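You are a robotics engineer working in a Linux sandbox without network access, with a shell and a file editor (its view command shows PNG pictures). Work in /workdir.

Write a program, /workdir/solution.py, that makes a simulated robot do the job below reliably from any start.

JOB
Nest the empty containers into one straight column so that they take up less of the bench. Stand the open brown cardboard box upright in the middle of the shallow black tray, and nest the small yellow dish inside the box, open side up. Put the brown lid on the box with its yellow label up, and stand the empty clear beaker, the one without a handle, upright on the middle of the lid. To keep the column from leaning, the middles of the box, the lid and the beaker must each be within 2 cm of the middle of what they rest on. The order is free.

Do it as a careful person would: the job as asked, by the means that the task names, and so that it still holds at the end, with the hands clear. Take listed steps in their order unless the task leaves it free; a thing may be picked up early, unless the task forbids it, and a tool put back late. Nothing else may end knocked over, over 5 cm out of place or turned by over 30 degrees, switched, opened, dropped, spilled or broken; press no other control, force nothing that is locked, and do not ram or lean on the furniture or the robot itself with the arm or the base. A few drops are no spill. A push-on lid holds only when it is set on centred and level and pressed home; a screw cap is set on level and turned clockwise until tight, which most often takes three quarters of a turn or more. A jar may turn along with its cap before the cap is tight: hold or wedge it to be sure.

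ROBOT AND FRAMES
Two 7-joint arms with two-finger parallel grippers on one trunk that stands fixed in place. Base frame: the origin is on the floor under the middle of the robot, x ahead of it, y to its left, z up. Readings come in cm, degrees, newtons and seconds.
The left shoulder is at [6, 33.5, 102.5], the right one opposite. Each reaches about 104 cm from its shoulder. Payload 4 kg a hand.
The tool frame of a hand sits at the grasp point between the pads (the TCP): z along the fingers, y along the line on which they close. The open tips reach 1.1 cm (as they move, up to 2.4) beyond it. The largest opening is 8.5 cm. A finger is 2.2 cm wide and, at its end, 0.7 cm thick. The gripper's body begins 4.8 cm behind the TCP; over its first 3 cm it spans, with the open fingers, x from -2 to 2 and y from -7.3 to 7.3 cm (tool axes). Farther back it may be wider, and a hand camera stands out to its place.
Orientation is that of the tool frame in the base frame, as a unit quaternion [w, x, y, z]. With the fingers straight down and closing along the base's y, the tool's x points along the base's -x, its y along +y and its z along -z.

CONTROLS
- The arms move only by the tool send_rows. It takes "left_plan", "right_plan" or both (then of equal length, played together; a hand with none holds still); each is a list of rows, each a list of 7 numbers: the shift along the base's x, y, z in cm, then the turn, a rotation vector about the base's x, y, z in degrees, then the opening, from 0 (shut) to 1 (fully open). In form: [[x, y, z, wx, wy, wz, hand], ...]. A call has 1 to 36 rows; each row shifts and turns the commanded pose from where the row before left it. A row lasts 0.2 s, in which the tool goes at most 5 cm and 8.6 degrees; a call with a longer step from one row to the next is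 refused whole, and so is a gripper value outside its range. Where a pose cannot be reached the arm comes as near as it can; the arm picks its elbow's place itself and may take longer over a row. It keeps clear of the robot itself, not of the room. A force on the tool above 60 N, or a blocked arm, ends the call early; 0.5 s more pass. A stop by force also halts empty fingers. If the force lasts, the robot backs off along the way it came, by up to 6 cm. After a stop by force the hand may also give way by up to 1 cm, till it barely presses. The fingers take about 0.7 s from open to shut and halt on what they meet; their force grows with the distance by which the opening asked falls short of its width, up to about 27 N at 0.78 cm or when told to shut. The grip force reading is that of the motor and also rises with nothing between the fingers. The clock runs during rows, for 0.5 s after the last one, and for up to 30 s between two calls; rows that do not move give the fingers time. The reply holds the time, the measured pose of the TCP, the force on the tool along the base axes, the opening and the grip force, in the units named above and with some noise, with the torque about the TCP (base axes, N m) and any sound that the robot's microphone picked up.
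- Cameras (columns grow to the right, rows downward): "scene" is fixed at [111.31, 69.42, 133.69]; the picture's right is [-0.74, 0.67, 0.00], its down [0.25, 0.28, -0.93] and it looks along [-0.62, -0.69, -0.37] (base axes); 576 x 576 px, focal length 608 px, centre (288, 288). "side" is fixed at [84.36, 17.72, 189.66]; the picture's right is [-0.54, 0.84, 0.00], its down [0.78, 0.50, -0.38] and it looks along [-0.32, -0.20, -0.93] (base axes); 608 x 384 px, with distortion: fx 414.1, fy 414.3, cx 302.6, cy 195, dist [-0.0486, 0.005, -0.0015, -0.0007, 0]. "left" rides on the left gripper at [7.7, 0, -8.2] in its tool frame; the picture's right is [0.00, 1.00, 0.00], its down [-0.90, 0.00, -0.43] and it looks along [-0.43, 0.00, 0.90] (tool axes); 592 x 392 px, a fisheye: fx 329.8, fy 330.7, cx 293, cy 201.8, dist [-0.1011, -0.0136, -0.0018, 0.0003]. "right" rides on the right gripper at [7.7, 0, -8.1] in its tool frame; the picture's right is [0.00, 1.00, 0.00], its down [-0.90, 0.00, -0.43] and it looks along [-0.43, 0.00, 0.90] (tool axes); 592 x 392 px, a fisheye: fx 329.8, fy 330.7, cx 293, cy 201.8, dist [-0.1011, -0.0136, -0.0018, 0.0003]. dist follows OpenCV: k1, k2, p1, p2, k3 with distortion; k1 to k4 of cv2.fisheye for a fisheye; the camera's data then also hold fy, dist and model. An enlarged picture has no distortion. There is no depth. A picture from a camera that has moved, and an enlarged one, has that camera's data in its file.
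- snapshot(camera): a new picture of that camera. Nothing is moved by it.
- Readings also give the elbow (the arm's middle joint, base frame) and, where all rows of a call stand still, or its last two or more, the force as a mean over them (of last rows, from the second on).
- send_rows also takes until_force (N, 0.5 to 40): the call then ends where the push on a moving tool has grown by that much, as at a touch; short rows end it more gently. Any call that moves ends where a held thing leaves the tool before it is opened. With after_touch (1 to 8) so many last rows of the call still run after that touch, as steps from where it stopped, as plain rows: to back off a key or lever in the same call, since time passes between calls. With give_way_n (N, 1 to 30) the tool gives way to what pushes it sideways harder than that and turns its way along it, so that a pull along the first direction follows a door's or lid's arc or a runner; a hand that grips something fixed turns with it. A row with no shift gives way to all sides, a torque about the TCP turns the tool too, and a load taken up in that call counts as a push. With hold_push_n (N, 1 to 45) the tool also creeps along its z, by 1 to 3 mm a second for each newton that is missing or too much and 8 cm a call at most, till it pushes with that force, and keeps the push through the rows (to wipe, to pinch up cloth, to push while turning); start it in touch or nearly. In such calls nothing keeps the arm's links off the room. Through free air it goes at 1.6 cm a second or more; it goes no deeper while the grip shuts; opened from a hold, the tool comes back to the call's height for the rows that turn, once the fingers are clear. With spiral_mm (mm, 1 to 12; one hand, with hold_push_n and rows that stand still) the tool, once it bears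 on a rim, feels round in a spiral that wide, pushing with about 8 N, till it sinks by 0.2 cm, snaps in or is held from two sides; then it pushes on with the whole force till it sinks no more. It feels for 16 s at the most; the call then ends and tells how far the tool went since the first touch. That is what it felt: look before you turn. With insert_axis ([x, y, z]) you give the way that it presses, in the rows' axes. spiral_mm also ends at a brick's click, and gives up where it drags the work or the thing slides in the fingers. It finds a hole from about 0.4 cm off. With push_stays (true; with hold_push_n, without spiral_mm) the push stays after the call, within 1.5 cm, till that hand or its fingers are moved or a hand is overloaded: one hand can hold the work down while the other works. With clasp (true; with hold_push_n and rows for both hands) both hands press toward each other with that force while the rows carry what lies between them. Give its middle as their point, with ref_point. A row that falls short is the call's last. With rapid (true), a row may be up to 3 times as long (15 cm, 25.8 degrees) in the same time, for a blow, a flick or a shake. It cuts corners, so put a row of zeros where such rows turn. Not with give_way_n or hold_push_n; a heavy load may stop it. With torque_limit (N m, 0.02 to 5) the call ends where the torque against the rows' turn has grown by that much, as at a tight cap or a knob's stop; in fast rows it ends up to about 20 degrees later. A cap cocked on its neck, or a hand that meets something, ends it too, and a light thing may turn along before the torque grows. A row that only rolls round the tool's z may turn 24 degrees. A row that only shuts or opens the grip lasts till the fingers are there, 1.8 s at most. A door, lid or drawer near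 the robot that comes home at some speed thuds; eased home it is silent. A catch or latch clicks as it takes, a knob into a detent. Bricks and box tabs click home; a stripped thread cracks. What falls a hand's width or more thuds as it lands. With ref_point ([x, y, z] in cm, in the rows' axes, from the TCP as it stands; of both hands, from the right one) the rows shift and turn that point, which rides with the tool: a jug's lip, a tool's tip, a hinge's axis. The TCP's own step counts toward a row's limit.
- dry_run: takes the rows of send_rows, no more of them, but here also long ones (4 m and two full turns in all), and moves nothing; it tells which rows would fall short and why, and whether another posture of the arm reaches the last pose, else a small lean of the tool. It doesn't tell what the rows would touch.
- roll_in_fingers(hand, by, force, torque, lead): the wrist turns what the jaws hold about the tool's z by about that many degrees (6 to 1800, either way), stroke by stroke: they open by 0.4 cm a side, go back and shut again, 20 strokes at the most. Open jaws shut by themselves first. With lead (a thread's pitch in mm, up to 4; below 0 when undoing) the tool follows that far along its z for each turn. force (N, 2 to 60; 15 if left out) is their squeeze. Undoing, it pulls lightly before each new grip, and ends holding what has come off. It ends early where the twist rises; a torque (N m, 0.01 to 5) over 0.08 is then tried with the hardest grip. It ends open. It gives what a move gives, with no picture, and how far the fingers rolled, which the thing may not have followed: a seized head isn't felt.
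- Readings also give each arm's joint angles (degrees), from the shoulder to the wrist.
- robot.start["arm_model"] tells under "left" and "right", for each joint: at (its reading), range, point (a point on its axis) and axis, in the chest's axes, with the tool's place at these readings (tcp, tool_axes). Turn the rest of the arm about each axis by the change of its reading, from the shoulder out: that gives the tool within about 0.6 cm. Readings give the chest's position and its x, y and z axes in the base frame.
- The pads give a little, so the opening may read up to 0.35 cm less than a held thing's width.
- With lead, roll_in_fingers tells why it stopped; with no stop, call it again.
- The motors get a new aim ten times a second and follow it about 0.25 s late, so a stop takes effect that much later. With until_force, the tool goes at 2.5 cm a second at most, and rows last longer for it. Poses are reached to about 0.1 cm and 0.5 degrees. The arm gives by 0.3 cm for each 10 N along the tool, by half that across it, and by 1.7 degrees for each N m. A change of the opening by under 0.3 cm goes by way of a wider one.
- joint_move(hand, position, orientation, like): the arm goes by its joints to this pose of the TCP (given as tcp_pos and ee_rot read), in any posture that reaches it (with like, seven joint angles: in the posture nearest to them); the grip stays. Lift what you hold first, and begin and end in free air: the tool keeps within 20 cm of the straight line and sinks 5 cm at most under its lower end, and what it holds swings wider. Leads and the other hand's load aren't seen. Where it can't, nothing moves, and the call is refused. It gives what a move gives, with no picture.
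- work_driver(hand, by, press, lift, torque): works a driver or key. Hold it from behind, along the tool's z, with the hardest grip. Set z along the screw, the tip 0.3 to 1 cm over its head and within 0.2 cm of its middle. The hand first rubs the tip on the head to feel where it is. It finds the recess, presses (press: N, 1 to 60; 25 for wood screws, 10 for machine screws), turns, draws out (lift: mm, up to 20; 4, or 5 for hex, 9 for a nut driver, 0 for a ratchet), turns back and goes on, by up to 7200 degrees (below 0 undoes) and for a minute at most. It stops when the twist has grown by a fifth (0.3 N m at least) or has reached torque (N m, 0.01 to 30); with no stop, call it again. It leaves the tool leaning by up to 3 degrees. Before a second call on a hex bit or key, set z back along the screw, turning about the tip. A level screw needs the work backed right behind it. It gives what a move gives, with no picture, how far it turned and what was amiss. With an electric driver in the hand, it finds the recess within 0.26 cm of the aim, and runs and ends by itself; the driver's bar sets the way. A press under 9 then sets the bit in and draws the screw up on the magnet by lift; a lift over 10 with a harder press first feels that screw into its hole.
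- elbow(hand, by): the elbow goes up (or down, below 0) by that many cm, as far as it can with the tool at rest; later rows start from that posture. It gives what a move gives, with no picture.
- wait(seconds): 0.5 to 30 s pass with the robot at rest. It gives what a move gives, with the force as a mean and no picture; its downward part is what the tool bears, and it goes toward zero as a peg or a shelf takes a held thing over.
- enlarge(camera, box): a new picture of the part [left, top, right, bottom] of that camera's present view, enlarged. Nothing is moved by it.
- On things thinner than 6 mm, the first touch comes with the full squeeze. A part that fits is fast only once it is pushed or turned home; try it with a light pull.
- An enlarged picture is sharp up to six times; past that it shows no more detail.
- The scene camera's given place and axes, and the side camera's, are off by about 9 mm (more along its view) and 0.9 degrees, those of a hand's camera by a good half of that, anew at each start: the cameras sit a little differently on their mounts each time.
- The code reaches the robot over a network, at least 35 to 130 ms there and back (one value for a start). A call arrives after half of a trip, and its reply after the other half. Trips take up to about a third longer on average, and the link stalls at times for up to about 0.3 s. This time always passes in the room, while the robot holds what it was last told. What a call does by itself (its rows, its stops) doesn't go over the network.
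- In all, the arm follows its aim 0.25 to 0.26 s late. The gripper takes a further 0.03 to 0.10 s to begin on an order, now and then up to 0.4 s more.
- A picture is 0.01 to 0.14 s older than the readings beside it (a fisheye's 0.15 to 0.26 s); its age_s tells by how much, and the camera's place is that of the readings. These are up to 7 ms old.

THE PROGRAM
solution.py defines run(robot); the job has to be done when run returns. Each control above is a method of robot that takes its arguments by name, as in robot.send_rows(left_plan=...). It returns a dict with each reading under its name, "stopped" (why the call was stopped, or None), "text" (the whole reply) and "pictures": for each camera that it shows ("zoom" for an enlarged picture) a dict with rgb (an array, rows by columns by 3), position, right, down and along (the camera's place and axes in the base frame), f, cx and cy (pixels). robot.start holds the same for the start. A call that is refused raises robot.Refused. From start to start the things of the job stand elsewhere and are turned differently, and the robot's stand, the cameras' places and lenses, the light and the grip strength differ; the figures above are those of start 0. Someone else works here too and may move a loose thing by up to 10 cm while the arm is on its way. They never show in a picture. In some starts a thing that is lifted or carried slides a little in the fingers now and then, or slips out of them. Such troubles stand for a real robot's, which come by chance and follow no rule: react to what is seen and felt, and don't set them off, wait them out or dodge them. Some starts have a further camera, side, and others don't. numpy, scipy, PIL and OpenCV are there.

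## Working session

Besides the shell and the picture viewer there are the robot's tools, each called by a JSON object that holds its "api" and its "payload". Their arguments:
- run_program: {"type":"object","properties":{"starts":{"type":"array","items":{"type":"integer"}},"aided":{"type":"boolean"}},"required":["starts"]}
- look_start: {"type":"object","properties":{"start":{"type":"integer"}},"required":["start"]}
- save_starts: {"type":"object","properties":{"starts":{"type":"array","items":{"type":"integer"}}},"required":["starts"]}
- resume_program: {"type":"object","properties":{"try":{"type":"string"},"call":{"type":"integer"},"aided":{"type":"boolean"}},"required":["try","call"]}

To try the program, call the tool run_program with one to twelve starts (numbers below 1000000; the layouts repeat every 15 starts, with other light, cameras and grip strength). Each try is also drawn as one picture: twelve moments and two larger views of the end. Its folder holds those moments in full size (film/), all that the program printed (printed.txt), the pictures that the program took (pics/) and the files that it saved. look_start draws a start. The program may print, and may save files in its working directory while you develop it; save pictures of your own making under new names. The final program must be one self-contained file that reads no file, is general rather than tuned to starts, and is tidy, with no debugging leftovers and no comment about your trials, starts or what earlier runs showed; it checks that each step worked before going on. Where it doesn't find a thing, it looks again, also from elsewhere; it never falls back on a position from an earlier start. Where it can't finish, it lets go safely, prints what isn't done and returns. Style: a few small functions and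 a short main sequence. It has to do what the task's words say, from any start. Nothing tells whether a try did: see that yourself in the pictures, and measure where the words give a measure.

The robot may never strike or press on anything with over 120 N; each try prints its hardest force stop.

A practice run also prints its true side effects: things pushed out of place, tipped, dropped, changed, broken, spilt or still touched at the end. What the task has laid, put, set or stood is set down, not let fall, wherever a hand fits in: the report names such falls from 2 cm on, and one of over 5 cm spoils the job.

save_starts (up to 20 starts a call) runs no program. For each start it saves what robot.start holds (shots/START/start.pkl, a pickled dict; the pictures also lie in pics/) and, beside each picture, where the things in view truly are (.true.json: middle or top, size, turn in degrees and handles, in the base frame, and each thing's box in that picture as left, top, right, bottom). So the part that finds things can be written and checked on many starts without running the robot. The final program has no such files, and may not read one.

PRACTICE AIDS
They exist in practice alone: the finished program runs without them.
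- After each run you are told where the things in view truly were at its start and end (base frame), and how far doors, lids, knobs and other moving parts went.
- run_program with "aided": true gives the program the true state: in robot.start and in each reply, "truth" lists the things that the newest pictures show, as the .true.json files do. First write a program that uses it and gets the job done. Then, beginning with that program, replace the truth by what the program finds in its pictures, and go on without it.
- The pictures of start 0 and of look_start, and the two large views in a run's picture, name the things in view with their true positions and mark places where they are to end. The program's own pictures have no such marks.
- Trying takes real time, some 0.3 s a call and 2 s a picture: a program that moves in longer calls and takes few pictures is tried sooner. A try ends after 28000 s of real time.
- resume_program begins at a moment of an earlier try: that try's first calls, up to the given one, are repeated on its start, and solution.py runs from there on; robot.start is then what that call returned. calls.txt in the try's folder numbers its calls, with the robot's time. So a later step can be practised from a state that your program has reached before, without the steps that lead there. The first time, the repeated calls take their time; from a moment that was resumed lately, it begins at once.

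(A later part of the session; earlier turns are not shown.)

View /workdir/pics/a.jpg

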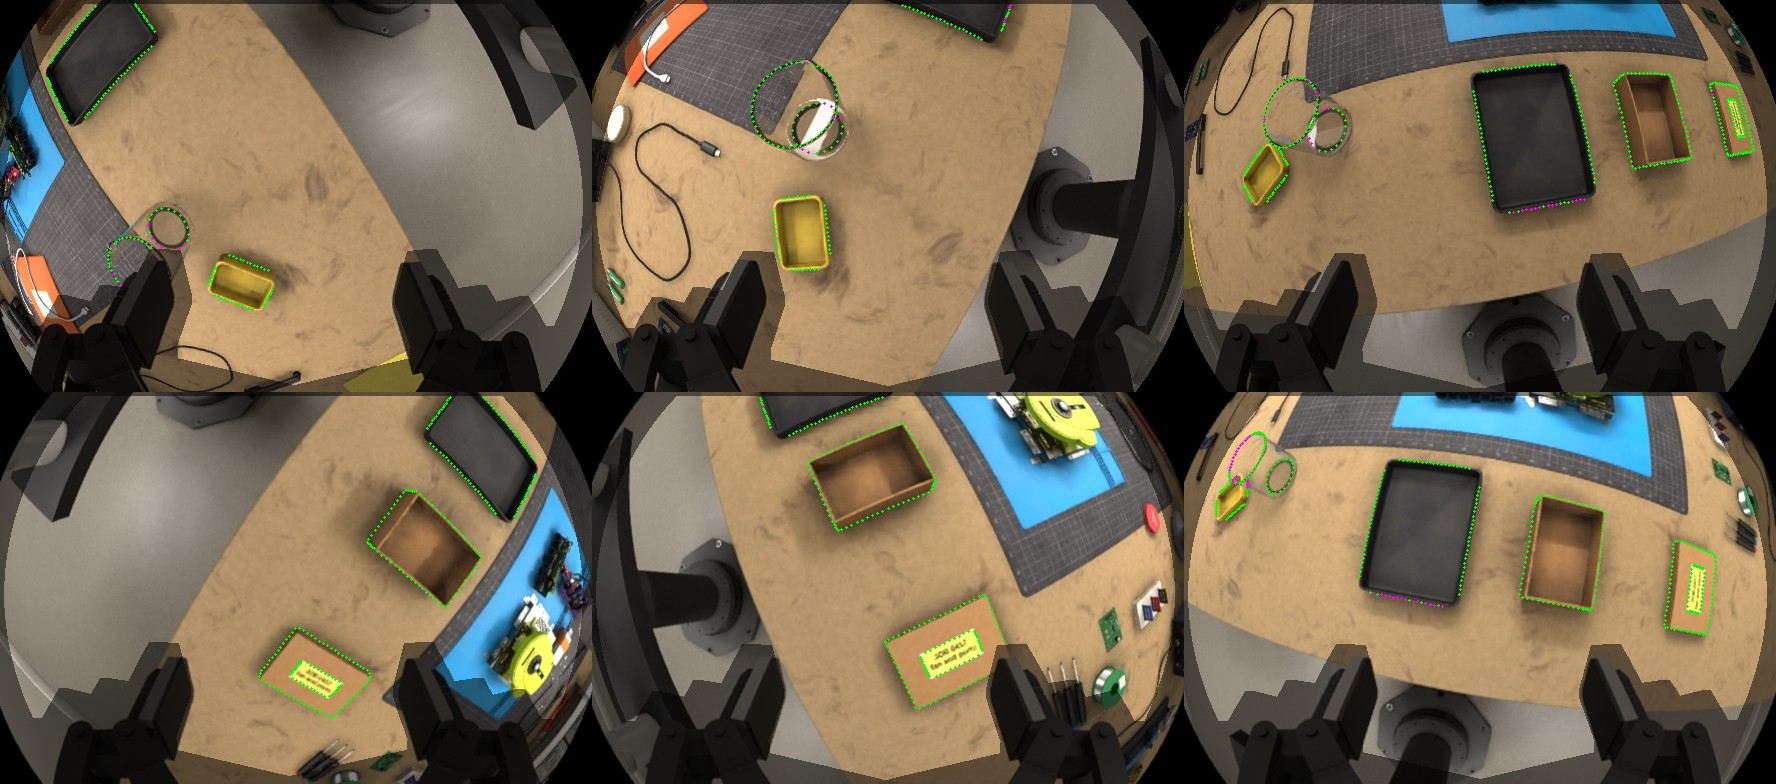

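```bash
cd /workdir; ls dev runs; cat dev/p1_geometry.py
```

```text
dev:
a1.py
base.py
cal0.py
cal1.py
col.py
e1.py
e2.py
e3.py
logs.py
mont.py
p1_geometry.py
p2_vision.py
t.py
tv.py

runs:
002_start0
003_start0
004_start0
005_start0
005_start5
005_start6
006_start0
006_start1
006_start5
006_start6
007_start0
007_start5
"""Nest the box, the dish, the lid and the beaker into one column in the black tray.

The hand cameras are calibrated on the bench's own texture, and each thing is found by fitting
its outline in several pictures. Lengths are in cm, angles in degrees. A pose is a 4 x 4 matrix;
that of a thing lies at the middle of its foot, with x along its length.
"""
import itertools
from collections import namedtuple

import cv2
import numpy as np
from numpy.linalg import inv, norm
from scipy.optimize import least_squares
from scipy.spatial.transform import Rotation

Shape = namedtuple("Shape", "size wall corner tone")
SHAPES = {
    "tray": Shape((15.0, 11.0, 2.2), 0.4, 1.2, "black"),
    "lid": Shape((11.1, 7.7, 1.6), None, 0.0, "brown"),
    "box": Shape((10.6, 7.2, 3.8), 0.2, 0.0, "brown"),
    "dish": Shape((7.0, 5.0, 2.2), 0.3, 0.8, "yellow"),
    "beaker": Shape((7.1, 7.1, 9.5), None, 0.0, "line"),
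}
LABEL = (6.0, 2.8)
RIM_RADIUS, SPOUT_RADIUS, FOOT_RADIUS = 3.45, 3.8, 2.65
FULL_OPENING = 8.5


class Trouble(Exception):
    """A step did not go as planned."""


# ---------------------------------------------------------------- geometry

def frame(position=(0, 0, 0), yaw=0.0, pitch=0.0, roll=0.0):
    pose = np.eye(4)
    pose[:3, :3] = Rotation.from_euler("ZYX", (yaw, pitch, roll), degrees=True).as_matrix()
    pose[:3, 3] = position
    return pose


def twist(values):
    """The pose of a shift and a rotation vector."""
    pose = np.eye(4)
    pose[:3, :3] = cv2.Rodrigues(np.radians(np.asarray(values[3:6], float)))[0]
    pose[:3, 3] = values[:3]
    return pose


def hand_frame(position, heading, lean):
    """A tool pose with the camera on the heading's side and the fingers leaning that way."""
    return frame(position, heading, -lean, 180)


def shifted(pose, x=0.0, y=0.0, z=0.0):
    moved = pose.copy()
    moved[:3, 3] += (x, y, z)
    return moved


def backed(pose, distance):
    """A tool pose drawn back along the fingers."""
    return shifted(pose, *(-distance * pose[:3, 2]))


def apply(pose, points):
    return np.asarray(points) @ pose[:3, :3].T + pose[:3, 3]


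def wrap(angle):
    return (angle + 180) % 360 - 180


def yaw_of(pose):
    return np.degrees(np.arctan2(pose[1, 0], pose[0, 0]))


def tilt_of(pose):
    return np.degrees(np.arccos(np.clip(pose[2, 2], -1, 1)))


def rotation_between(start, end):
    return Rotation.from_matrix(end[:3, :3] @ start[:3, :3].T).as_rotvec(degrees=True)


def lattice(xs, ys, zs, step=1.0):
    """Points that fill a block."""
    axes = [np.linspace(a, b, int(np.ceil(abs(b - a) / step)) + 1) for a, b in (xs, ys, zs)]
    return np.stack(np.meshgrid(*axes), -1).reshape(-1, 3)


def tip_reach(opening):
    """How far the fingertips stand beyond the TCP; they swing on links as they shut."""
    return np.sqrt(5.7 ** 2 - (opening / 2 - 0.5) ** 2) - 3.2


def finger_blocks(opening):
    """Blocks in the tool frame that cover the pads, their brackets and the links."""
    inner, tip = opening / 2, tip_reach(opening)
    spans = [(1.1, inner, inner + 0.9, tip, tip - 2.4), (1.4, inner, inner + 1.8, tip - 2.7, tip - 3.8),
             (2.0, inner, inner + 2.6, tip - 4.2, -4.8), (2.0, 0, 6.5 + opening / 10, -4.8, -7.8)]
    return [lattice((-half, half), (side * near, side * far), (low, high))
            for half, near, far, low, high in spans for side in (1, -1)]


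BODY_BLOCKS = [lattice((-4.2, 4.2), (-4.2, 4.2), (-8, -24), 2.2), lattice((4, 10), (-2, 2), (-7, -11), 2),
               lattice((-7, -4), (-2, 2), (-7, -12), 2), lattice((4, 9), (-4.5, 4.5), (-14, -17), 2.5)]
```

```bash
cd /workdir; cat dev/p2_vision.py
```

```text
# ---------------------------------------------------------------- pictures

def ramp(values, low, high):
    return np.clip((values - low) / (high - low), 0, 1).astype(np.float32)


def sample(image, pixels):
    pixels = pixels.astype(np.float32)
    return cv2.remap(image, pixels[..., 0], pixels[..., 1], cv2.INTER_LINEAR)


class View:
    """A hand camera's picture, with maps of the colours that tell the things from the bench."""

    def __init__(self, picture, mount, hand_blocks):
        self.given = np.eye(4)
        self.given[:3] = np.column_stack([picture[key] for key in ("right", "down", "along", "position")])
        self.pose = self.given @ mount
        self.focal = np.array([picture["f"], picture.get("fy", picture["f"])])
        self.centre = np.array([picture["cx"], picture["cy"]])
        self.dist = picture.get("dist") if picture.get("model") == "fisheye" else None
        self.rgb = cv2.GaussianBlur(picture["rgb"].astype(np.float32), (0, 0), 0.7) + 6
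        self.free = self.free_of(hand_blocks)

    def project(self, points):
        local = apply(inv(self.pose), points)
        radius = np.hypot(local[..., 0], local[..., 1]) + 1e-9
        angle = np.minimum(np.arctan2(radius, local[..., 2]), 1.3)
        bent = np.tan(angle) if self.dist is None else angle * np.polyval([*self.dist[::-1], 1], angle ** 2)
        return local[..., :2] * (bent / radius)[..., None] * self.focal + self.centre

    def free_of(self, blocks):
        """The pixels that show the room: inside the lens's circle and not covered by a hand."""
        rows, columns = np.indices(self.rgb.shape[:2])
        free = (np.hypot(columns - self.centre[0], rows - self.centre[1]) < 0.89 * self.focal[0]).astype(np.uint8)
        for block in blocks:
            cv2.fillConvexPoly(free, cv2.convexHull(self.project(block).astype(np.int32)), 0)
        return cv2.erode(free, np.ones((9, 9)), borderValue=0).astype(np.float32)

    def colours(self):
        """Redness, yellowness and brightness, as logarithms."""
        red, green, blue = np.log(self.rgb).transpose(2, 0, 1)
        return np.dstack([red - green, green - blue, green])

    def split_tones(self, bench_colour):
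        """Per tone a map of where it is, and a map that is linear in the light, for exact edges."""
        red, yellow, bright = (self.colours() - (*bench_colour, 0)).transpose(2, 0, 1)
        self.bare = (abs(red) < 0.05) & (abs(yellow) < 0.13) & (self.free > 0)
        dark = np.median(bright[self.bare] if self.bare.any() else bright) - bright
        line = cv2.morphologyEx(bright.astype(np.float32), cv2.MORPH_BLACKHAT,
                                cv2.getStructuringElement(cv2.MORPH_ELLIPSE, (13, 13)))
        self.tones = {
            "brown": ramp(red, 0.035, 0.085) * ramp(-dark, -2.3, -1.9) * ramp(-yellow, -0.9, -0.7),
            "yellow": ramp(yellow, 0.35, 0.65) * ramp(-red, -0.14, -0.08),
            "black": ramp(dark, 0.6, 1.1) * ramp(-red - yellow, 0.05, 0.2),
            "line": ramp(line, 0.08, 0.35),
        }
        r, g, b = self.rgb.transpose(2, 0, 1)
        self.linear = {"brown": r - g * np.float32(np.exp(bench_colour[0])), "black": -g, "line": line,
                       "yellow": g - b * np.float32(np.exp(bench_colour[1]))}


def ground(area, height, step):
    """A grid of points on a level plane; area is (x from, x to, y from, y to)."""
    x, y = np.meshgrid(np.arange(area[0], area[1], step), np.arange(area[2], area[3], step), indexing="ij")
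    return np.dstack([x, y, np.full_like(x, height)]).astype(np.float32)


def bench_colour_in(views):
    """The commonest warm colour."""
    colours = np.vstack([view.colours()[view.free > 0][::7, :2] for view in views])
    colours = colours[colours.sum(1) > 0.2]
    counts, reds, yellows = np.histogram2d(*colours.T, bins=50, range=((-0.1, 0.6), (-0.1, 0.9)))
    i, j = np.unravel_index(cv2.GaussianBlur(counts, (0, 0), 1.5).argmax(), counts.shape)
    return np.median(colours[(abs(colours - (reds[i], yellows[j])) < (0.05, 0.1)).all(1)], 0)


# ---------------------------------------------------------------- calibration

def bench_texture(view, grid):
    """The bench's marks as seen from straight above, and where a whole patch of them shows."""
    pixels = view.project(grid)
    bright = np.log(sample(view.rgb[..., 1], pixels) + 1)
    bare = cv2.erode((sample(view.bare.astype(np.float32), pixels) > 0.9).astype(np.uint8), np.ones((5, 5)))
    marks = np.clip(bright - cv2.GaussianBlur(bright, (0, 0), 5), -0.1, 0.1) * bare
    return marks, (cv2.blur(bare.astype(np.float32), (27, 27)) > 0.97).astype(np.uint8)


def matching_marks(first, second, search, half=13):
    """Yield a patch's place in the first texture and how far it is shifted in the second."""
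    margin = search + half
    both = np.zeros_like(first[1])
    both[margin:-margin, margin:-margin] = (first[1] & second[1])[margin:-margin, margin:-margin]
    corners = cv2.goodFeaturesToTrack(first[0], 40, 0.02, half, mask=both, blockSize=half)
    for j, i in [] if corners is None else corners[:, 0].astype(int):
        match = cv2.matchTemplate(second[0][i - margin:i + margin + 1, j - margin:j + margin + 1],
                                  first[0][i - half:i + half + 1, j - half:j + half + 1], cv2.TM_CCOEFF_NORMED)
        _, peak, _, (b, a) = cv2.minMaxLoc(match)
        if peak > 0.6 and 0 < a < 2 * search and 0 < b < 2 * search:
            yield (i, j), (a - search + summit(*match[a - 1:a + 2, b]), b - search + summit(*match[a, b - 1:b + 2]))


def summit(before, peak, after):
    """Where a parabola through three samples is highest."""
    return np.clip(0.5 * (before - after) / np.minimum(before - 2 * peak + after, -1e-9), -1, 1)


def calibrate(views, area, height, step=0.125):
    """The camera's mounting error and the bench's height that make all views of its marks agree."""
    guess, given = np.array([0, 0, 0, 0, 0, 0, height], float), np.array([view.given for view in views])

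    def landing(poses, rays, level):
        rays = np.einsum("nij,nj->ni", poses[:, :3, :3], rays)
        return poses[:, :2, 3] + rays[:, :2] * ((level - poses[:, 2, 3]) / rays[:, 2])[:, None]

    def misfit(values):
        poses = given @ twist(values)
        return (landing(poses[one], rays_one, values[6]) - landing(poses[two], rays_two, values[6])).ravel()

    for search, noise in ((36, 0.3), (6, 0.04)):
        grid = ground(area, guess[6], step)
        textures = [bench_texture(view, grid) for view in views]
        pairs = [(a, b, apply(inv(views[a].pose), grid[at]), apply(inv(views[b].pose), grid[at] + (step * dx, step * dy, 0)))
                 for a, b in itertools.combinations(range(len(views)), 2)
                 for at, (dx, dy) in matching_marks(textures[a], textures[b], search)]
        if len(pairs) < 60:
            raise Trouble("too little of the bench shows to calibrate the camera")
        one, two, rays_one, rays_two = map(np.array, zip(*pairs))
        guess = least_squares(misfit, guess, loss="cauchy", f_scale=noise).x
        for view in views:
            view.pose = view.given @ twist(guess)
    if np.median(abs(misfit(guess))) > 0.06:
        raise Trouble("the camera's views of the bench do not agree")
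    return twist(guess), guess[6]


# ---------------------------------------------------------------- finding things

def edge_model(name):
    """Rows of (point, direction along the edge, direction out of the tone, normals of its two faces)."""
    (length, width, height), _, corner, _ = SHAPES[name]
    up, rows = np.array([0, 0, 1.0]), []
    if name == "beaker":
        for radius, level, count in ((RIM_RADIUS, height - 0.1, 48), (FOOT_RADIUS, 0.2, 20)):
            for angle in np.linspace(0, 360, count, endpoint=False):
                out, along, _ = frame(yaw=angle)[:3, :3].T
                rows.append((radius * out + level * up, along, out, up, -up))
        return np.array(rows)
    for side in range(4):
        out, along, _ = frame(yaw=90 * side)[:3, :3].T
        depth, half = (np.array([length, width]) / 2)[[side % 2, 1 - side % 2]]
        for offset in np.linspace(-1, 1, int(3.5 * half)) * (half - corner - 0.3):
            rows.append((depth * out + offset * along + (height - corner / 20) * up, along, out + up, out, up))
            rows.append((depth * out + offset * along + corner / 6 * (up - out), along, out - up, out, -up))
        for level in [] if corner else np.arange(0.4, height - 0.3, 0.6):
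            rows.append((depth * out + half * along + level * up, up, out + along, out, along))
        for offset in np.linspace(-0.8, 0.8, 10) if name == "lid" else []:
            point = (LABEL[side % 2] * out + offset * LABEL[1 - side % 2] * along) / 2 + (height + 0.03) * up
            rows.append((point, along, -out, up, -up))
    return np.array(rows)


EDGES = {name: edge_model(name) for name in SHAPES}
FLAT, FREE = (9, 9, 1e-4, 1e-3, 1e-3, 40), (3, 3, 1, 12, 12, 30)


def hides(name, pose, points, eye, from_behind):
    """Which points this thing hides from the eye or, with from_behind, also forms the background of."""
    (length, width, height), wall, _, _ = SHAPES[name]
    points, eye = apply(inv(pose), points), apply(inv(pose), eye)
    rays = eye - points + 1e-9
    ends = (np.array([[[-length / 2, -width / 2, 0]], [[length / 2, width / 2, height]]]) - points) / rays
    enter, leave = ends.min(0).max(1), ends.max(0).min(1)
    hidden = (enter < leave) & ((leave > 0.005) | from_behind)
    if wall and not from_behind:
        at_rim = points + rays * ends[1][:, 2:]
        hidden &= (enter > 0) | (abs(at_rim[:, :2]) > (length / 2 - wall - 0.2, width / 2 - wall - 0.2)).any(1)
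    return hidden


def outline(view, name, pose, others):
    """The thing's outline where the view shows it: points, their pixels and outward normals."""
    edges, eye = EDGES[name], view.pose[:3, 3]
    facing = np.einsum("nij,nj->ni", edges[:, 3:], apply(inv(pose), eye) - edges[:, 0]) > 0
    edges = edges[facing[:, 0] != facing[:, 1]]
    pixels, along, out = (view.project(apply(pose, edges[:, 0] + 0.1 * step)) for step in (0, edges[:, 1], edges[:, 2]))
    normals = (along - pixels) @ [[0, 1], [-1, 0]]
    normals *= (np.sign((normals * (out - pixels)).sum(1)) / (norm(normals, axis=1) + 1e-9))[:, None]
    shown = sample(view.free, pixels[None])[0] > 0.9
    for other, place in others.items():
        if other not in (name, "beaker"):
            alike = SHAPES[other].tone == SHAPES[name].tone
            beside = apply(pose, edges[:, 0] + 0.2 * alike * edges[:, 2])
            shown &= ~hides(other, place, beside, eye, alike) | ((edges[:, 3, 2] == 1) & (name == "lid"))
    return edges[shown, 0], pixels[shown], normals[shown]


def edge_response(image, tone, pixels, normals, offsets, gap):
    """How much the map looks like an edge (or a dark line) at offsets along the normals."""
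    def strip(shift):
        return sample(image, pixels[:, None] + normals[:, None] * (offsets + shift)[..., None])
    if tone == "line":
        return strip(0) - (strip(-2.5 * gap) + strip(2.5 * gap)) / 2
    return strip(-gap) - strip(gap)


def edge_offsets(view, tone, pixels, normals, search):
    """How many pixels away each outline point finds its edge, and how clear that edge is."""
    offsets, rows = np.linspace(-search, search, 2 * int(search) + 1), np.arange(len(pixels))
    response = edge_response(view.tones[tone], tone, pixels, normals, offsets, 2.0)
    best = (response - 0.3 * abs(offsets) / search).argmax(1)
    close = offsets[best, None] + np.linspace(-2.5, 2.5, 11)
    slope = edge_response(view.linear[tone], tone, pixels, normals, close, 0.8)
    peak = slope[:, 1:-1].argmax(1) + 1
    exact = close[rows, peak] + 0.5 * summit(*(slope[rows, peak + k] for k in (-1, 0, 1)))
    return exact, np.clip(response[rows, best], 0, 1)


def agreement(views, name, pose, others):
    """The share of the visible outline that lies on clear edges; 0 if too little of it is in view."""
    hits = [np.zeros(0)]
    for view in views:
        _, pixels, normals = outline(view, name, pose, others)
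        if len(pixels):
            offsets, clear = edge_offsets(view, SHAPES[name].tone, pixels, normals, 4)
            hits.append((clear > 0.35) & (abs(offsets) < 2.5))
    hits = np.concatenate(hits)
    return hits.mean() if len(hits) >= 15 else 0.0


def fit(views, name, start, others, slack, searches=(1.2, 0.8, 0.5, 0.3, 0.2, 0.2)):
    """Move a pose, within the slack of its six axes, till the outline lies on the edges in all views."""
    middle = frame((0, 0, SHAPES[name].size[2] / 2))
    values, nudges = np.zeros(6), np.diag([0.01] * 3 + [0.1] * 3)
    stiffness = np.diag(1 / np.square(slack))

    def pose_at(values):
        return start @ middle @ twist(values) @ inv(middle)

    for search in searches:
        pose, nudged, rows = pose_at(values), [pose_at(values + nudge) for nudge in nudges], [np.zeros((0, 9))]
        for view in views:
            points, pixels, normals = outline(view, name, pose, others)
            if len(points):
                span = max(3.0, search * view.focal[0] / norm(view.pose[:3, 3] - apply(pose, middle[:3, 3])))
                slopes = ((view.project(np.array([apply(p, points) for p in nudged])) - pixels) * normals).sum(2).T
                rows.append(np.column_stack([slopes / nudges.diagonal(), *edge_offsets(view, SHAPES[name].tone, pixels, normals, span),
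                                             np.full(len(points), span)]))
        rows, change = np.vstack(rows), np.zeros(6)
        slopes, (offsets, clear, span) = rows[:, :6], rows[:, 6:].T
        for tolerance in (0.6, 0.35, 0.2):
            weighted = slopes.T * 0.2 * clear ** 2 / (1 + ((offsets - slopes @ change) / (tolerance * span)) ** 2)
            change = np.linalg.solve(weighted @ slopes + stiffness, weighted @ offsets - stiffness @ values)
        values = values + change
    return pose_at(values)


def top_view(views, maps, grid):
    """The mean of the views' maps on a level grid."""
    total, count = 0, 0.3
    for view, image in zip(views, maps):
        pixels = view.project(grid)
        total, count = total + sample(image * view.free, pixels), count + sample(view.free, pixels)
    return total / count


def stencil(name, yaw, step):
    """Plus one just inside the thing's top edge and minus one just outside; a ring for the beaker."""
    length, width, _ = SHAPES[name].size
    half = step * int((np.hypot(length, width) / 2 + 1.5) / step)
    x, y, _ = abs(apply(frame(yaw=-yaw), ground((-half, half + step / 2) * 2, 0, step))).transpose(2, 0, 1)
    if name == "beaker":
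        out = abs(np.hypot(x, y) - RIM_RADIUS) - 0.25
    else:
        out = np.maximum(x - length / 2, y - width / 2)
    if name == "lid":
        out = np.maximum(out, -np.maximum(x - LABEL[0] / 2, y - LABEL[1] / 2))
    inside, outside = (out <= 0) & (out > -1.5), (out > 0) & (out < 1)
    return inside / inside.sum() - outside / outside.sum()


def candidates(views, name, area, level, count, step=0.25):
    """The likeliest poses of a thing that stands upright at about this level."""
    grid = ground(area, level + SHAPES[name].size[2], step)
    seen = top_view(views, [view.tones[SHAPES[name].tone] for view in views], grid)
    yaws = [0] if name == "beaker" else range(-90, 90, 10)
    match = np.array([cv2.filter2D(seen, -1, stencil(name, yaw, step), borderType=cv2.BORDER_CONSTANT) for yaw in yaws])
    for _ in range(count):
        k, i, j = np.unravel_index(match.argmax(), match.shape)
        if match[k, i, j] < 0.1:
            return
        yield frame((*grid[i, j, :2], level), yaws[k])
        match[:, max(0, i - 10):i + 11, max(0, j - 10):j + 11] = 0


def turned_to_spout(views, pose):
    """The beaker's pose with its x toward the spout, where the rim's line bulges out."""
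    turns = [pose @ frame(yaw=yaw) for yaw in range(0, 360, 6)]
    probes = np.array([apply(turn, [(SPOUT_RADIUS, 0, 9.4), (RIM_RADIUS - 0.05, 0, 9.4)]) for turn in turns])
    bulge = top_view(views, [view.tones["line"] for view in views], probes) @ (1, -1)
    return turns[np.argmax(np.roll(bulge, 1) + bulge + np.roll(bulge, -1))]
```

```bash
cd /workdir; cat dev/a1.py; cat dev/tv.py; cat dev/logs.py
```

```text
import pickle
import numpy as np, cv2
from scipy.spatial.transform import Rotation as Rot

SIZE = dict(tray=(15.0, 11.0, 2.2), box=(10.6, 7.2, 3.8), dish=(7.0, 5.0, 2.2), lid=(11.1, 7.7, 1.6), beaker=(7.1, 7.1, 9.5))
NAMES = {'antistatic tray':'tray','repair job box':'box','scrap dish':'dish','job box lid':'lid','lab beaker':'beaker'}
GRASP = dict(box=(7.2, 2.0, [(0,0),(180,0)],8.5), dish=(0.3, 1.0, [(a,b) for a in (90,270) for b in (3.35,-3.35)],2.6), lid=(7.7, 0.25, [(0,0),(180,0)],8.5), beaker=(7.1, 5.8, [(a,0) for a in (0,20,-20,40,-40,180,160,200,140,220)],8.5))
LOG=[]; SAID=set()
class Trouble(Exception): pass
def frame(pos=(0,0,0), yaw=0, pitch=0, roll=0):
    T=np.eye(4); T[:3,:3]=Rot.from_euler('ZYX',[yaw,pitch,roll],degrees=True).as_matrix(); T[:3,3]=pos; return T
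def hand_frame(pos, heading, lean): return frame(pos, heading, -lean, 180)
def shifted(T, dx=0, dy=0, dz=0): return frame((dx,dy,dz))@T
def apply(T,p): return np.asarray(p,float)@T[:3,:3].T+T[:3,3]
def yaw_of(T): return np.degrees(np.arctan2(T[1,0],T[0,0]))
def wrap(a): return (a+180)%360-180
def tip(w): return np.sqrt(5.715**2-(w/2-0.49)**2)-3.2
inv=np.linalg.inv
class Hand:
    def __init__(s,robot,name):
        s.robot,s.name=robot,name; s.side=1 if name=='left' else -1
        s.read(robot.start); s.aim=s.pose.copy(); s.opening=8.5
        m=robot.start['arm_model'][name]
        s.shoulder=np.array(m['point'][1])+robot.start['chest position']
        s.roll_sign=np.sign(m['axis'][6][2])
    def read(s,rep):
        w,x,y,z=rep[s.name+'_ee_rot']; s.pose=np.eye(4); s.pose[:3,:3]=Rot.from_quat([x,y,z,w]).as_matrix(); s.pose[:3,3]=rep[s.name+'_tcp_pos']
        s.width=rep[s.name+'_width']; s.joints=rep[s.name+'_joint angles']; s.rep=rep
    def reach(s,T): return 72.3-np.linalg.norm(apply(T,(0,0,-31))-s.shoulder)
    def path(s,goal,step,turn,ease=True):
        dy=wrap(yaw_of(goal)-yaw_of(s.aim))
        dy=min((dy,dy-360,dy+360),key=lambda d:abs(s.joints[6]+s.roll_sign*d)) if abs(dy)>45 else dy
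        rest=Rot.from_matrix((frame(yaw=dy)@s.aim)[:3,:3].T@goal[:3,:3]).as_rotvec()
        d=goal[:3,3]-s.aim[:3,3]; k=1.6 if ease else 1
        n=int(np.ceil(max(2,k*np.linalg.norm(d)/step,k*(abs(dy)+np.degrees(np.linalg.norm(rest)))/turn)))
        f=np.linspace(0,1,n+1); f=0.5-0.5*np.cos(np.pi*f) if ease else f
        out=[]
        for u in f:
            T=frame(yaw=dy*u)@s.aim; T[:3,:3]=T[:3,:3]@Rot.from_rotvec(rest*u).as_matrix(); T[:3,3]=s.aim[:3,3]+d*u; out.append(T)
        return out
    def move(s,goal,step=3.0,turn=8.0,touch=None,tag=''):
        P=s.path(goal,step,turn,touch is None)
        for i in range(0,len(P)-1,36):
            Q=P[i:i+37]
            rows=[[*map(float,b[:3,3]-a[:3,3]),*map(float,Rot.from_matrix(b[:3,:3]@a[:3,:3].T).as_rotvec(degrees=True)),s.opening/8.5] for a,b in zip(Q,Q[1:])]
            rep=s.robot.send_rows(**{s.name+'_plan':rows},**({'until_force':touch} if touch else {}))
            s.read(rep); s.aim=Q[-1]
            if rep['stopped']:
                d=goal[:3,3]-P[0][:3,3]; u=(s.pose[:3,3]-P[0][:3,3])@d/max(d@d,1e-9)
                s.aim=min(P,key=lambda T:np.linalg.norm(T-s.pose)).copy(); s.aim[:3,3]=P[0][:3,3]+u*d
                if np.linalg.norm(s.aim[:3,3]-s.pose[:3,3])>0.3: s.aim=s.pose.copy()
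                break
        if np.linalg.norm(s.aim[:3,3]-s.pose[:3,3])>0.35: s.aim=s.pose.copy()
        e=s.pose[:3,3]-goal[:3,3]; a=np.degrees(Rot.from_matrix(s.pose[:3,:3]@goal[:3,:3].T).magnitude())
        if (rep['stopped'] and tag not in ('lower','press')) or (not rep['stopped'] and np.linalg.norm(e)>0.35) or a>0.8 or 'sound' in rep['text']:
            print(f"  t{rep['clock']} {s.name} {tag} at {np.round(s.pose[:3,3],2)} err {np.round(e,2)} {a:.1f} w {s.width} F {rep[s.name+'_force']} j {s.joints} | {(rep['stopped'] or '')[:110]} |",[l for l in rep['text'].split('\n') if 'sound' in l])
        return rep['stopped']
    def reset(s,T):
        x,y,z,w=Rot.from_matrix(T[:3,:3]).as_quat()
        rep=s.robot.joint_move(hand=s.name,position=T[:3,3].tolist(),orientation=[w,x,y,z],like=[0,25,0,70,0,80,140]); s.read(rep); s.aim=T.copy()
        print('  reset',s.name,rep['clock'],np.round(s.pose[:3,3]-T[:3,3],2),s.joints)
    def grip(s,w):
        s.opening=w
        rep=s.robot.send_rows(**{s.name+'_plan':[[0,0,0,0,0,0,w/8.5]]*3}); s.read(rep)
    def look(s,tag):
        rep=s.robot.snapshot(camera=s.name)
        pic=rep['pictures'][s.name]
        LOG.append(dict(tag=tag,hand=s.name,pose=s.pose.copy(),width=s.width,clock=s.rep['clock'],truth=rep['truth'],pic={k:v for k,v in pic.items() if k!='rgb'}))
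        return things(rep)
def things(rep):
    o={}
    for t in rep['truth']:
        if 'centre' in t and t['name'] in NAMES:
            n=NAMES[t['name']]; c=t['centre']; o[n]=frame((c[0],c[1],c[2]-SIZE[n][2]/2),t['yaw'])
            if t['tilt']>2 and (n,t['tilt']//3) not in SAID: print('   TILTED',n,t['centre'],t['yaw'],t['tilt']); SAID.add((n,t['tilt']//3))
    return o
def box_points(xs,ys,zs,step=1.0):
    g=[np.linspace(a,b,int(np.ceil(abs(b-a)/step))+1) for a,b in (xs,ys,zs)]
    return np.stack(np.meshgrid(*g),-1).reshape(-1,3)
def hand_points(w):
    parts=[box_points((-2,2),(-6.5-w/10,6.5+w/10),(-8,-4.8)),box_points((-4.5,4.5),(-4.5,4.5),(-20,-8),1.5),box_points((4,10),(-2,2),(-11,-7)),box_points((-7,-4),(-2,2),(-12,-7))]
    for k in (1,-1): parts+=[box_points((-1.1,1.1),(k*w/2,k*(w/2+0.9)),(-2.3,tip(w))),box_points((-2,2),(k*w/2,k*(w/2+2.6)),(-4.8,-2.6))]
    return np.vstack(parts)
def clearance(pts,world,skip):
    best=9.0
    for n,T in world.items():
        if n in skip: continue
        q=apply(inv(T),pts); L,W,H=SIZE[n]
        side=np.hypot(q[:,0],q[:,1])-3.75 if n=='beaker' else np.maximum(abs(q[:,0])-L/2,abs(q[:,1])-W/2)
        best=min(best,np.maximum(side,q[:,2]-H).min())
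    return best
def grasp_frame(name,heading,lean,off):
    w,low,_,_=GRASP[name]; t=np.radians(lean)
    tipz=low+1.1*np.sin(t); mid=(tipz+SIZE[name][2])/2
    T=hand_frame((off,0,mid),heading,lean)
    return T@frame((0,0,(mid-tipz)/np.cos(t)-tip(w)))
def plan(hands,world,name,goals,base):
    best=None
    for h in hands:
        for heading,off in GRASP[name][2]:
            for lean in (15,20,25,30):
                G=grasp_frame(name,heading,lean,off); A=world[name]@G
                ca=clearance(apply(A,hand_points(GRASP[name][3])),world,[name])
                for goal in goals:
                    B=goal@G
                    if abs(yaw_of(A))>130 or abs(yaw_of(B))>130: continue
                    r=min(h.reach(shifted(A,dz=8)),h.reach(shifted(B,dz=4.5)))
                    c=min(ca,clearance(apply(B,hand_points(GRASP[name][3])),world,[name]+base))
                    if r<0 or c<0.3: continue
                    sc=min(r,4)+2*min(c,1.5)-0.1*abs(lean-22)-0.005*(abs(yaw_of(A))+abs(yaw_of(B)))+0.02*h.side*A[1,3]
                    if best is None or sc>best[0]: best=(sc,h,G,goal,heading,lean,r,c)
    if best is None: raise Trouble('no plan for '+name)
    print(name,'plan',best[1].name,np.round(best[4:],1))
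    return best[1:4]
def park(h):
    if h.aim[2,3]<104:
        for k in range(10):
            T=shifted(h.aim,dz=104-h.aim[2,3],dx=-k*1.0,dy=h.side*k*0.5)
            if h.reach(T)>0: break
        h.move(T,tag='rise')
    h.opening=8.5
    h.move(hand_frame((58,h.side*38,108),0,25),step=4.5,tag='park')
def update(world,seen,name,why):
    if name in seen:
        d=np.linalg.norm(seen[name][:2,3]-world[name][:2,3]); a=wrap(yaw_of(seen[name])-yaw_of(world[name]))
        world[name]=seen[name]
        if d>0.5 or abs(a)>4: print('   MOVED',name,why,round(d,1),round(a),np.round(seen[name][:3,3],1)); return True
    else: print('   not seen',name,why)
def pick(h,world,name,G):
    H=SIZE[name][2]; w,low,_,op=GRASP[name]
    top=H-low
    A=world[name]@G
    T=shifted(A,dz=max(top+9,104-A[2,3]))
    while h.reach(T)<0: T=shifted(T,dx=-1)
    h.opening=8.5
    h.move(T,step=4.5,tag='over')
    if update(world,h.look('over '+name),name,'over'): return None
    h.move(shifted(world[name]@G,dz=top+1.5),tag='near')
    if update(world,h.look('near '+name),name,'near'): return None
    h.opening=op
    h.move(shifted(world[name]@G,dz=top+0.7),tag='near2'); h.grip(op)
    if h.move(world[name]@G,step=0.4,touch=4,tag='down'):
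        h.look('bump '+name); h.move(shifted(h.aim,dz=top+2)); return None
    if update(world,h.look('at '+name),name,'at'):
        h.move(shifted(h.aim,dz=top+2)); return None
    h.grip(max(0,w-1.0))
    print('  gripped',name,h.width,h.rep[h.name+'_gripper_force'],'t',h.rep['clock'])
    seen=h.look('gripped '+name)
    return inv(h.pose)@seen.get(name,world[name])
def check(h,name,hold,why):
    seen=h.look(why+' '+name)
    if name not in seen: print('   held thing not seen',why,h.width); return hold,seen
    now=inv(h.pose)@seen[name]; d=(h.pose@now)[:3,3]-(h.pose@hold)[:3,3]
    if np.linalg.norm(d)>0.17: print('   SLID',name,why,np.round(d,2),'w',h.width,'t',h.rep['clock'],np.round(seen[name][:3,3],1))
    if np.linalg.norm(d)>2 or h.width<GRASP[name][0]-0.8: raise Trouble('dropped '+name)
    return (now if np.linalg.norm(d)>0.17 else hold),seen
def goals_for(world,name):
    base,dz={'box':('tray',0.3),'dish':('box',0.2),'lid':('box',2.36),'beaker':('lid',1.65)}[name]
    return base,[world[base]@frame((0,0,dz),y) for y in (range(0,360,15) if name=='beaker' else (0,180))]
def seat_lid(h,goal,hold):
    sx=np.sign(goal[:3,0]@h.aim[:3,0]); sy=np.sign(goal[:3,1]@h.aim[:3,1])*h.side*-1
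    c=np.array([sx*5.38,sy*3.68,0]); rim=1.44
    def at(out,depth,tilt):
        return goal@frame((sx*(5.3+out),sy*(3.6+out),rim-depth),0,sx*4.8*tilt,-sy*7*tilt)@frame(-c)@inv(hold)
    h.move(at(0.3,-0.6,1),step=1,turn=3,tag='tilt')
    for k,(o,d,t) in enumerate([(0.3,0.55,1),(-0.15,0.55,1),(-0.35,0.55,0),(-0.1,0.9,0)]):
        if h.move(at(o,d,t),step=0.15,turn=0.8,touch=3,tag=f'seat{k}'): print('   lid caught',k); break
    h.move(shifted(goal@inv(hold),dz=-0.5),step=0.15,touch=4,tag='press')
def transfer(hands,world,name):
    base,goals=goals_for(world,name)
    h,G,goal=plan(hands,world,name,goals,['tray','box','dish','lid'][:['box','dish','lid','beaker'].index(name)+1])
    try:
        hold=pick(h,world,name,G)
        if hold is None: return False
        top=world[base][2,3]+SIZE[base][2]+1.5
        h.move(shifted(h.aim,dz=top-world[name][2,3]),tag='lift')
        hold,seen=check(h,name,hold,'lifted')
        above=shifted(goal,dz=top-goal[2,3])
        h.move(shifted(above@inv(hold),dx=-3,dy=h.side*13),tag='carry')
        hold,seen=check(h,name,hold,'beside')
        rel=inv(world[base])@goal
        update(world,seen,base,'beside'); goal=world[base]@rel
        h.move(shifted(goal,dz=top-goal[2,3])@inv(hold),tag='above')
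        hold,seen=check(h,name,hold,'above')
        update(world,seen,base,'above'); goal=world[base]@rel
        if name=='lid': seat_lid(h,goal,hold)
        else:
            h.move(shifted(goal,dz=top-0.7-goal[2,3])@inv(hold),tag='above2')
            h.move(shifted(goal,dz=-0.6)@inv(hold),step=0.2,touch=2.5,tag='lower')
        print('  set',name,'height error',np.round((h.pose@hold)[2,3]-goal[2,3],2))
        check(h,name,hold,'set')
        h.grip(1.0 if name=='dish' else 8.5); print('  opened',h.width)
        h.move(shifted(h.aim,dz=5),tag='leave')
        world.update(h.look('left '+name))
        T=shifted(h.aim,dz=7)
        while h.reach(T)<0: T=shifted(T,dx=-1,dy=h.side*0.3)
        h.move(T,tag='leave2')
        world.update(h.look('done '+name))
        print('  result',name,np.round(world[name][:3,3]-world[base][:3,3],2),round(yaw_of(world[name])),'base',np.round(world[base][:3,3],1))
        return True
    finally:
        park(h)
def run(robot):
    hands=[Hand(robot,'left'),Hand(robot,'right')]
    world=things(robot.start)
    try:
        for h in hands: h.reset(hand_frame((52,h.side*34,112),h.side*-150,0))
        for h in hands:
            for x,y,z,heading,lean in ((56,24,110,-125,5),(62,30,108,-65,25),(58,8,110,-10,25),(56,20,106,50,10),(58,38,110,0,30)):
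                h.move(hand_frame((x,h.side*y,z),h.side*heading,lean),step=4.5,tag='survey')
                world.update(h.look('survey'))
        for name in ('box','dish','lid','beaker'):
            for attempt in range(4):
                try:
                    if transfer(hands,world,name): break
                except Trouble as e:
                    print('TROUBLE',e)
                    for h in hands: world.update(h.look('after trouble'))
                    print({k:np.round(v[:3,3],1).tolist() for k,v in world.items()})
                    if 'no plan' in str(e): return
    finally:
        pickle.dump(LOG,open('log.pkl','wb'))
        print(' '*1200)
import sys,time; sys.path.insert(0,'dev')
import logs, pickle, re
from PIL import Image
exec(open('dev/p1_geometry.py').read()); exec(open('dev/p2_vision.py').read())
np.set_printoptions(suppress=True,linewidth=200,precision=2)
NAMES = {'antistatic tray':'tray','repair job box':'box','scrap dish':'dish','job box lid':'lid','lab beaker':'beaker'}
def truth(e):
    o={}
    for t in e['truth']:
        if 'centre' in t and t['name'] in NAMES:
            n=NAMES[t['name']]; c=t['centre']; o[n]=frame((c[0],c[1],c[2]-SHAPES[n].size[2]/2),t['yaw'])
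    return o
def mkview(e,mount=np.eye(4),col=None):
    B=[apply(e['pose'],b) for b in finger_blocks(e['width'])]
    if 'other' in e: B+=[apply(e['other'][0],b) for b in finger_blocks(e['other'][1])+BODY_BLOCKS]
    v=View(dict(e['pic'],rgb=logs.rgb(e)),mount,B); v.e=e
    if col is not None: v.split_tones(col)
    return v
def setup(run):
    L=logs.load(run); C={}; S=[]
    for h in ('left','right'):
        V=[mkview(e) for e in L if e['tag']=='survey' and e['hand']==h][:7]
        col=bench_colour_in(V)
        for v in V: v.split_tones(col)
        s=1 if h=='left' else -1
        m,z=calibrate(V,(42,90,*sorted((-15*s,60*s))),86.0); C[h]=(m,col,z); S+=V
    return L,C,S
def err(P,T,name):
    a=wrap(yaw_of(P)-yaw_of(T)); a=a if name=='beaker' else wrap(2*a)/2
    return np.r_[P[:3,3]-T[:3,3],a,tilt_of(P)]
def draw(v,things,others={}):
    im=logs.rgb(v.e).copy(); im[v.free<0.5]//=2
    for n,P in things.items():
        _,px,nm=outline(v,n,P,others)
        if len(px)==0: continue
        o,c=edge_offsets(v,SHAPES[n].tone,px,nm,4)
        for p,ok in zip(px,(c>0.35)&(abs(o)<2.5)): cv2.circle(im,tuple(np.round(p).astype(int)),1,(0,255,0) if ok else (255,0,255),-1)
    return im
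if __name__=='__main__':
    for run in sys.argv[1:]:
        t=time.time(); L,C,S=setup(run); print(run,'cal %.1fs'%(time.time()-t),[(c[1],round(c[2],2)) for c in C.values()])
        T={}
        for v in S: T.update(truth(v.e))
        W={}
        for n in SHAPES:
            t=time.time(); R=[]
            for c in candidates(S,n,(42,90,-60,60),86.0,4):
                P=fit(S,n,c,W,FLAT); R.append((agreement(S,n,P,W),P))
            R.sort(key=lambda r:-r[0]); P=R[0][1]
            F=fit(S,n,P,W,FREE)
            if n=='beaker': P=turned_to_spout(S,P)
            W[n]=P
            print('  ',n,np.array([r[0] for r in R]),err(P,T[n],n),'free',err(F,T[n],n),'%.1fs'%(time.time()-t))
    Image.fromarray(np.vstack([np.hstack([draw(v,W,W) for v in S[i:i+3]]) for i in (0,7)])).save('pics/a.jpg',quality=90)
import pickle,glob,numpy as np,re
from PIL import Image
def load(run):
    L=pickle.load(open(f'{run}/log.pkl','rb'))
    fs=[f for f in sorted(glob.glob(f'{run}/pics/*.png'),key=lambda f:int(f.split('/')[-1].split('_')[0])) if not f.split('/')[-1].startswith('000_')]
    assert len(fs)==len(L),(len(fs),len(L))
    for e,f in zip(L,fs): e['file']=f
    return L
def rgb(e): return np.array(Image.open(e['file']).convert('RGB'))
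if __name__=='__main__':
    import sys
    from PIL import ImageDraw
    L=load(sys.argv[1]); pat=sys.argv[2]; sc=float(sys.argv[3]) if len(sys.argv)>3 else 1
    E=[(i,e) for i,e in enumerate(L) if re.search(pat,f"{i} {e['tag']}")]
    w,h=int(592*sc),int(392*sc); cols=max(1,1800//w); cols=min(cols,len(E))
    M=Image.new('RGB',(w*cols,h*((len(E)+cols-1)//cols)))
    for k,(i,e) in enumerate(E):
        im=Image.open(e['file']).convert('RGB'); im.thumbnail((w,h)); ImageDraw.Draw(im).text((3,3),f"{i} {e['tag']} {e['hand']} t{e['clock']}",fill=(255,0,255)); M.paste(im,(k%cols*w,k//cols*h))
    M.save('pics/a.jpg',quality=90)
```

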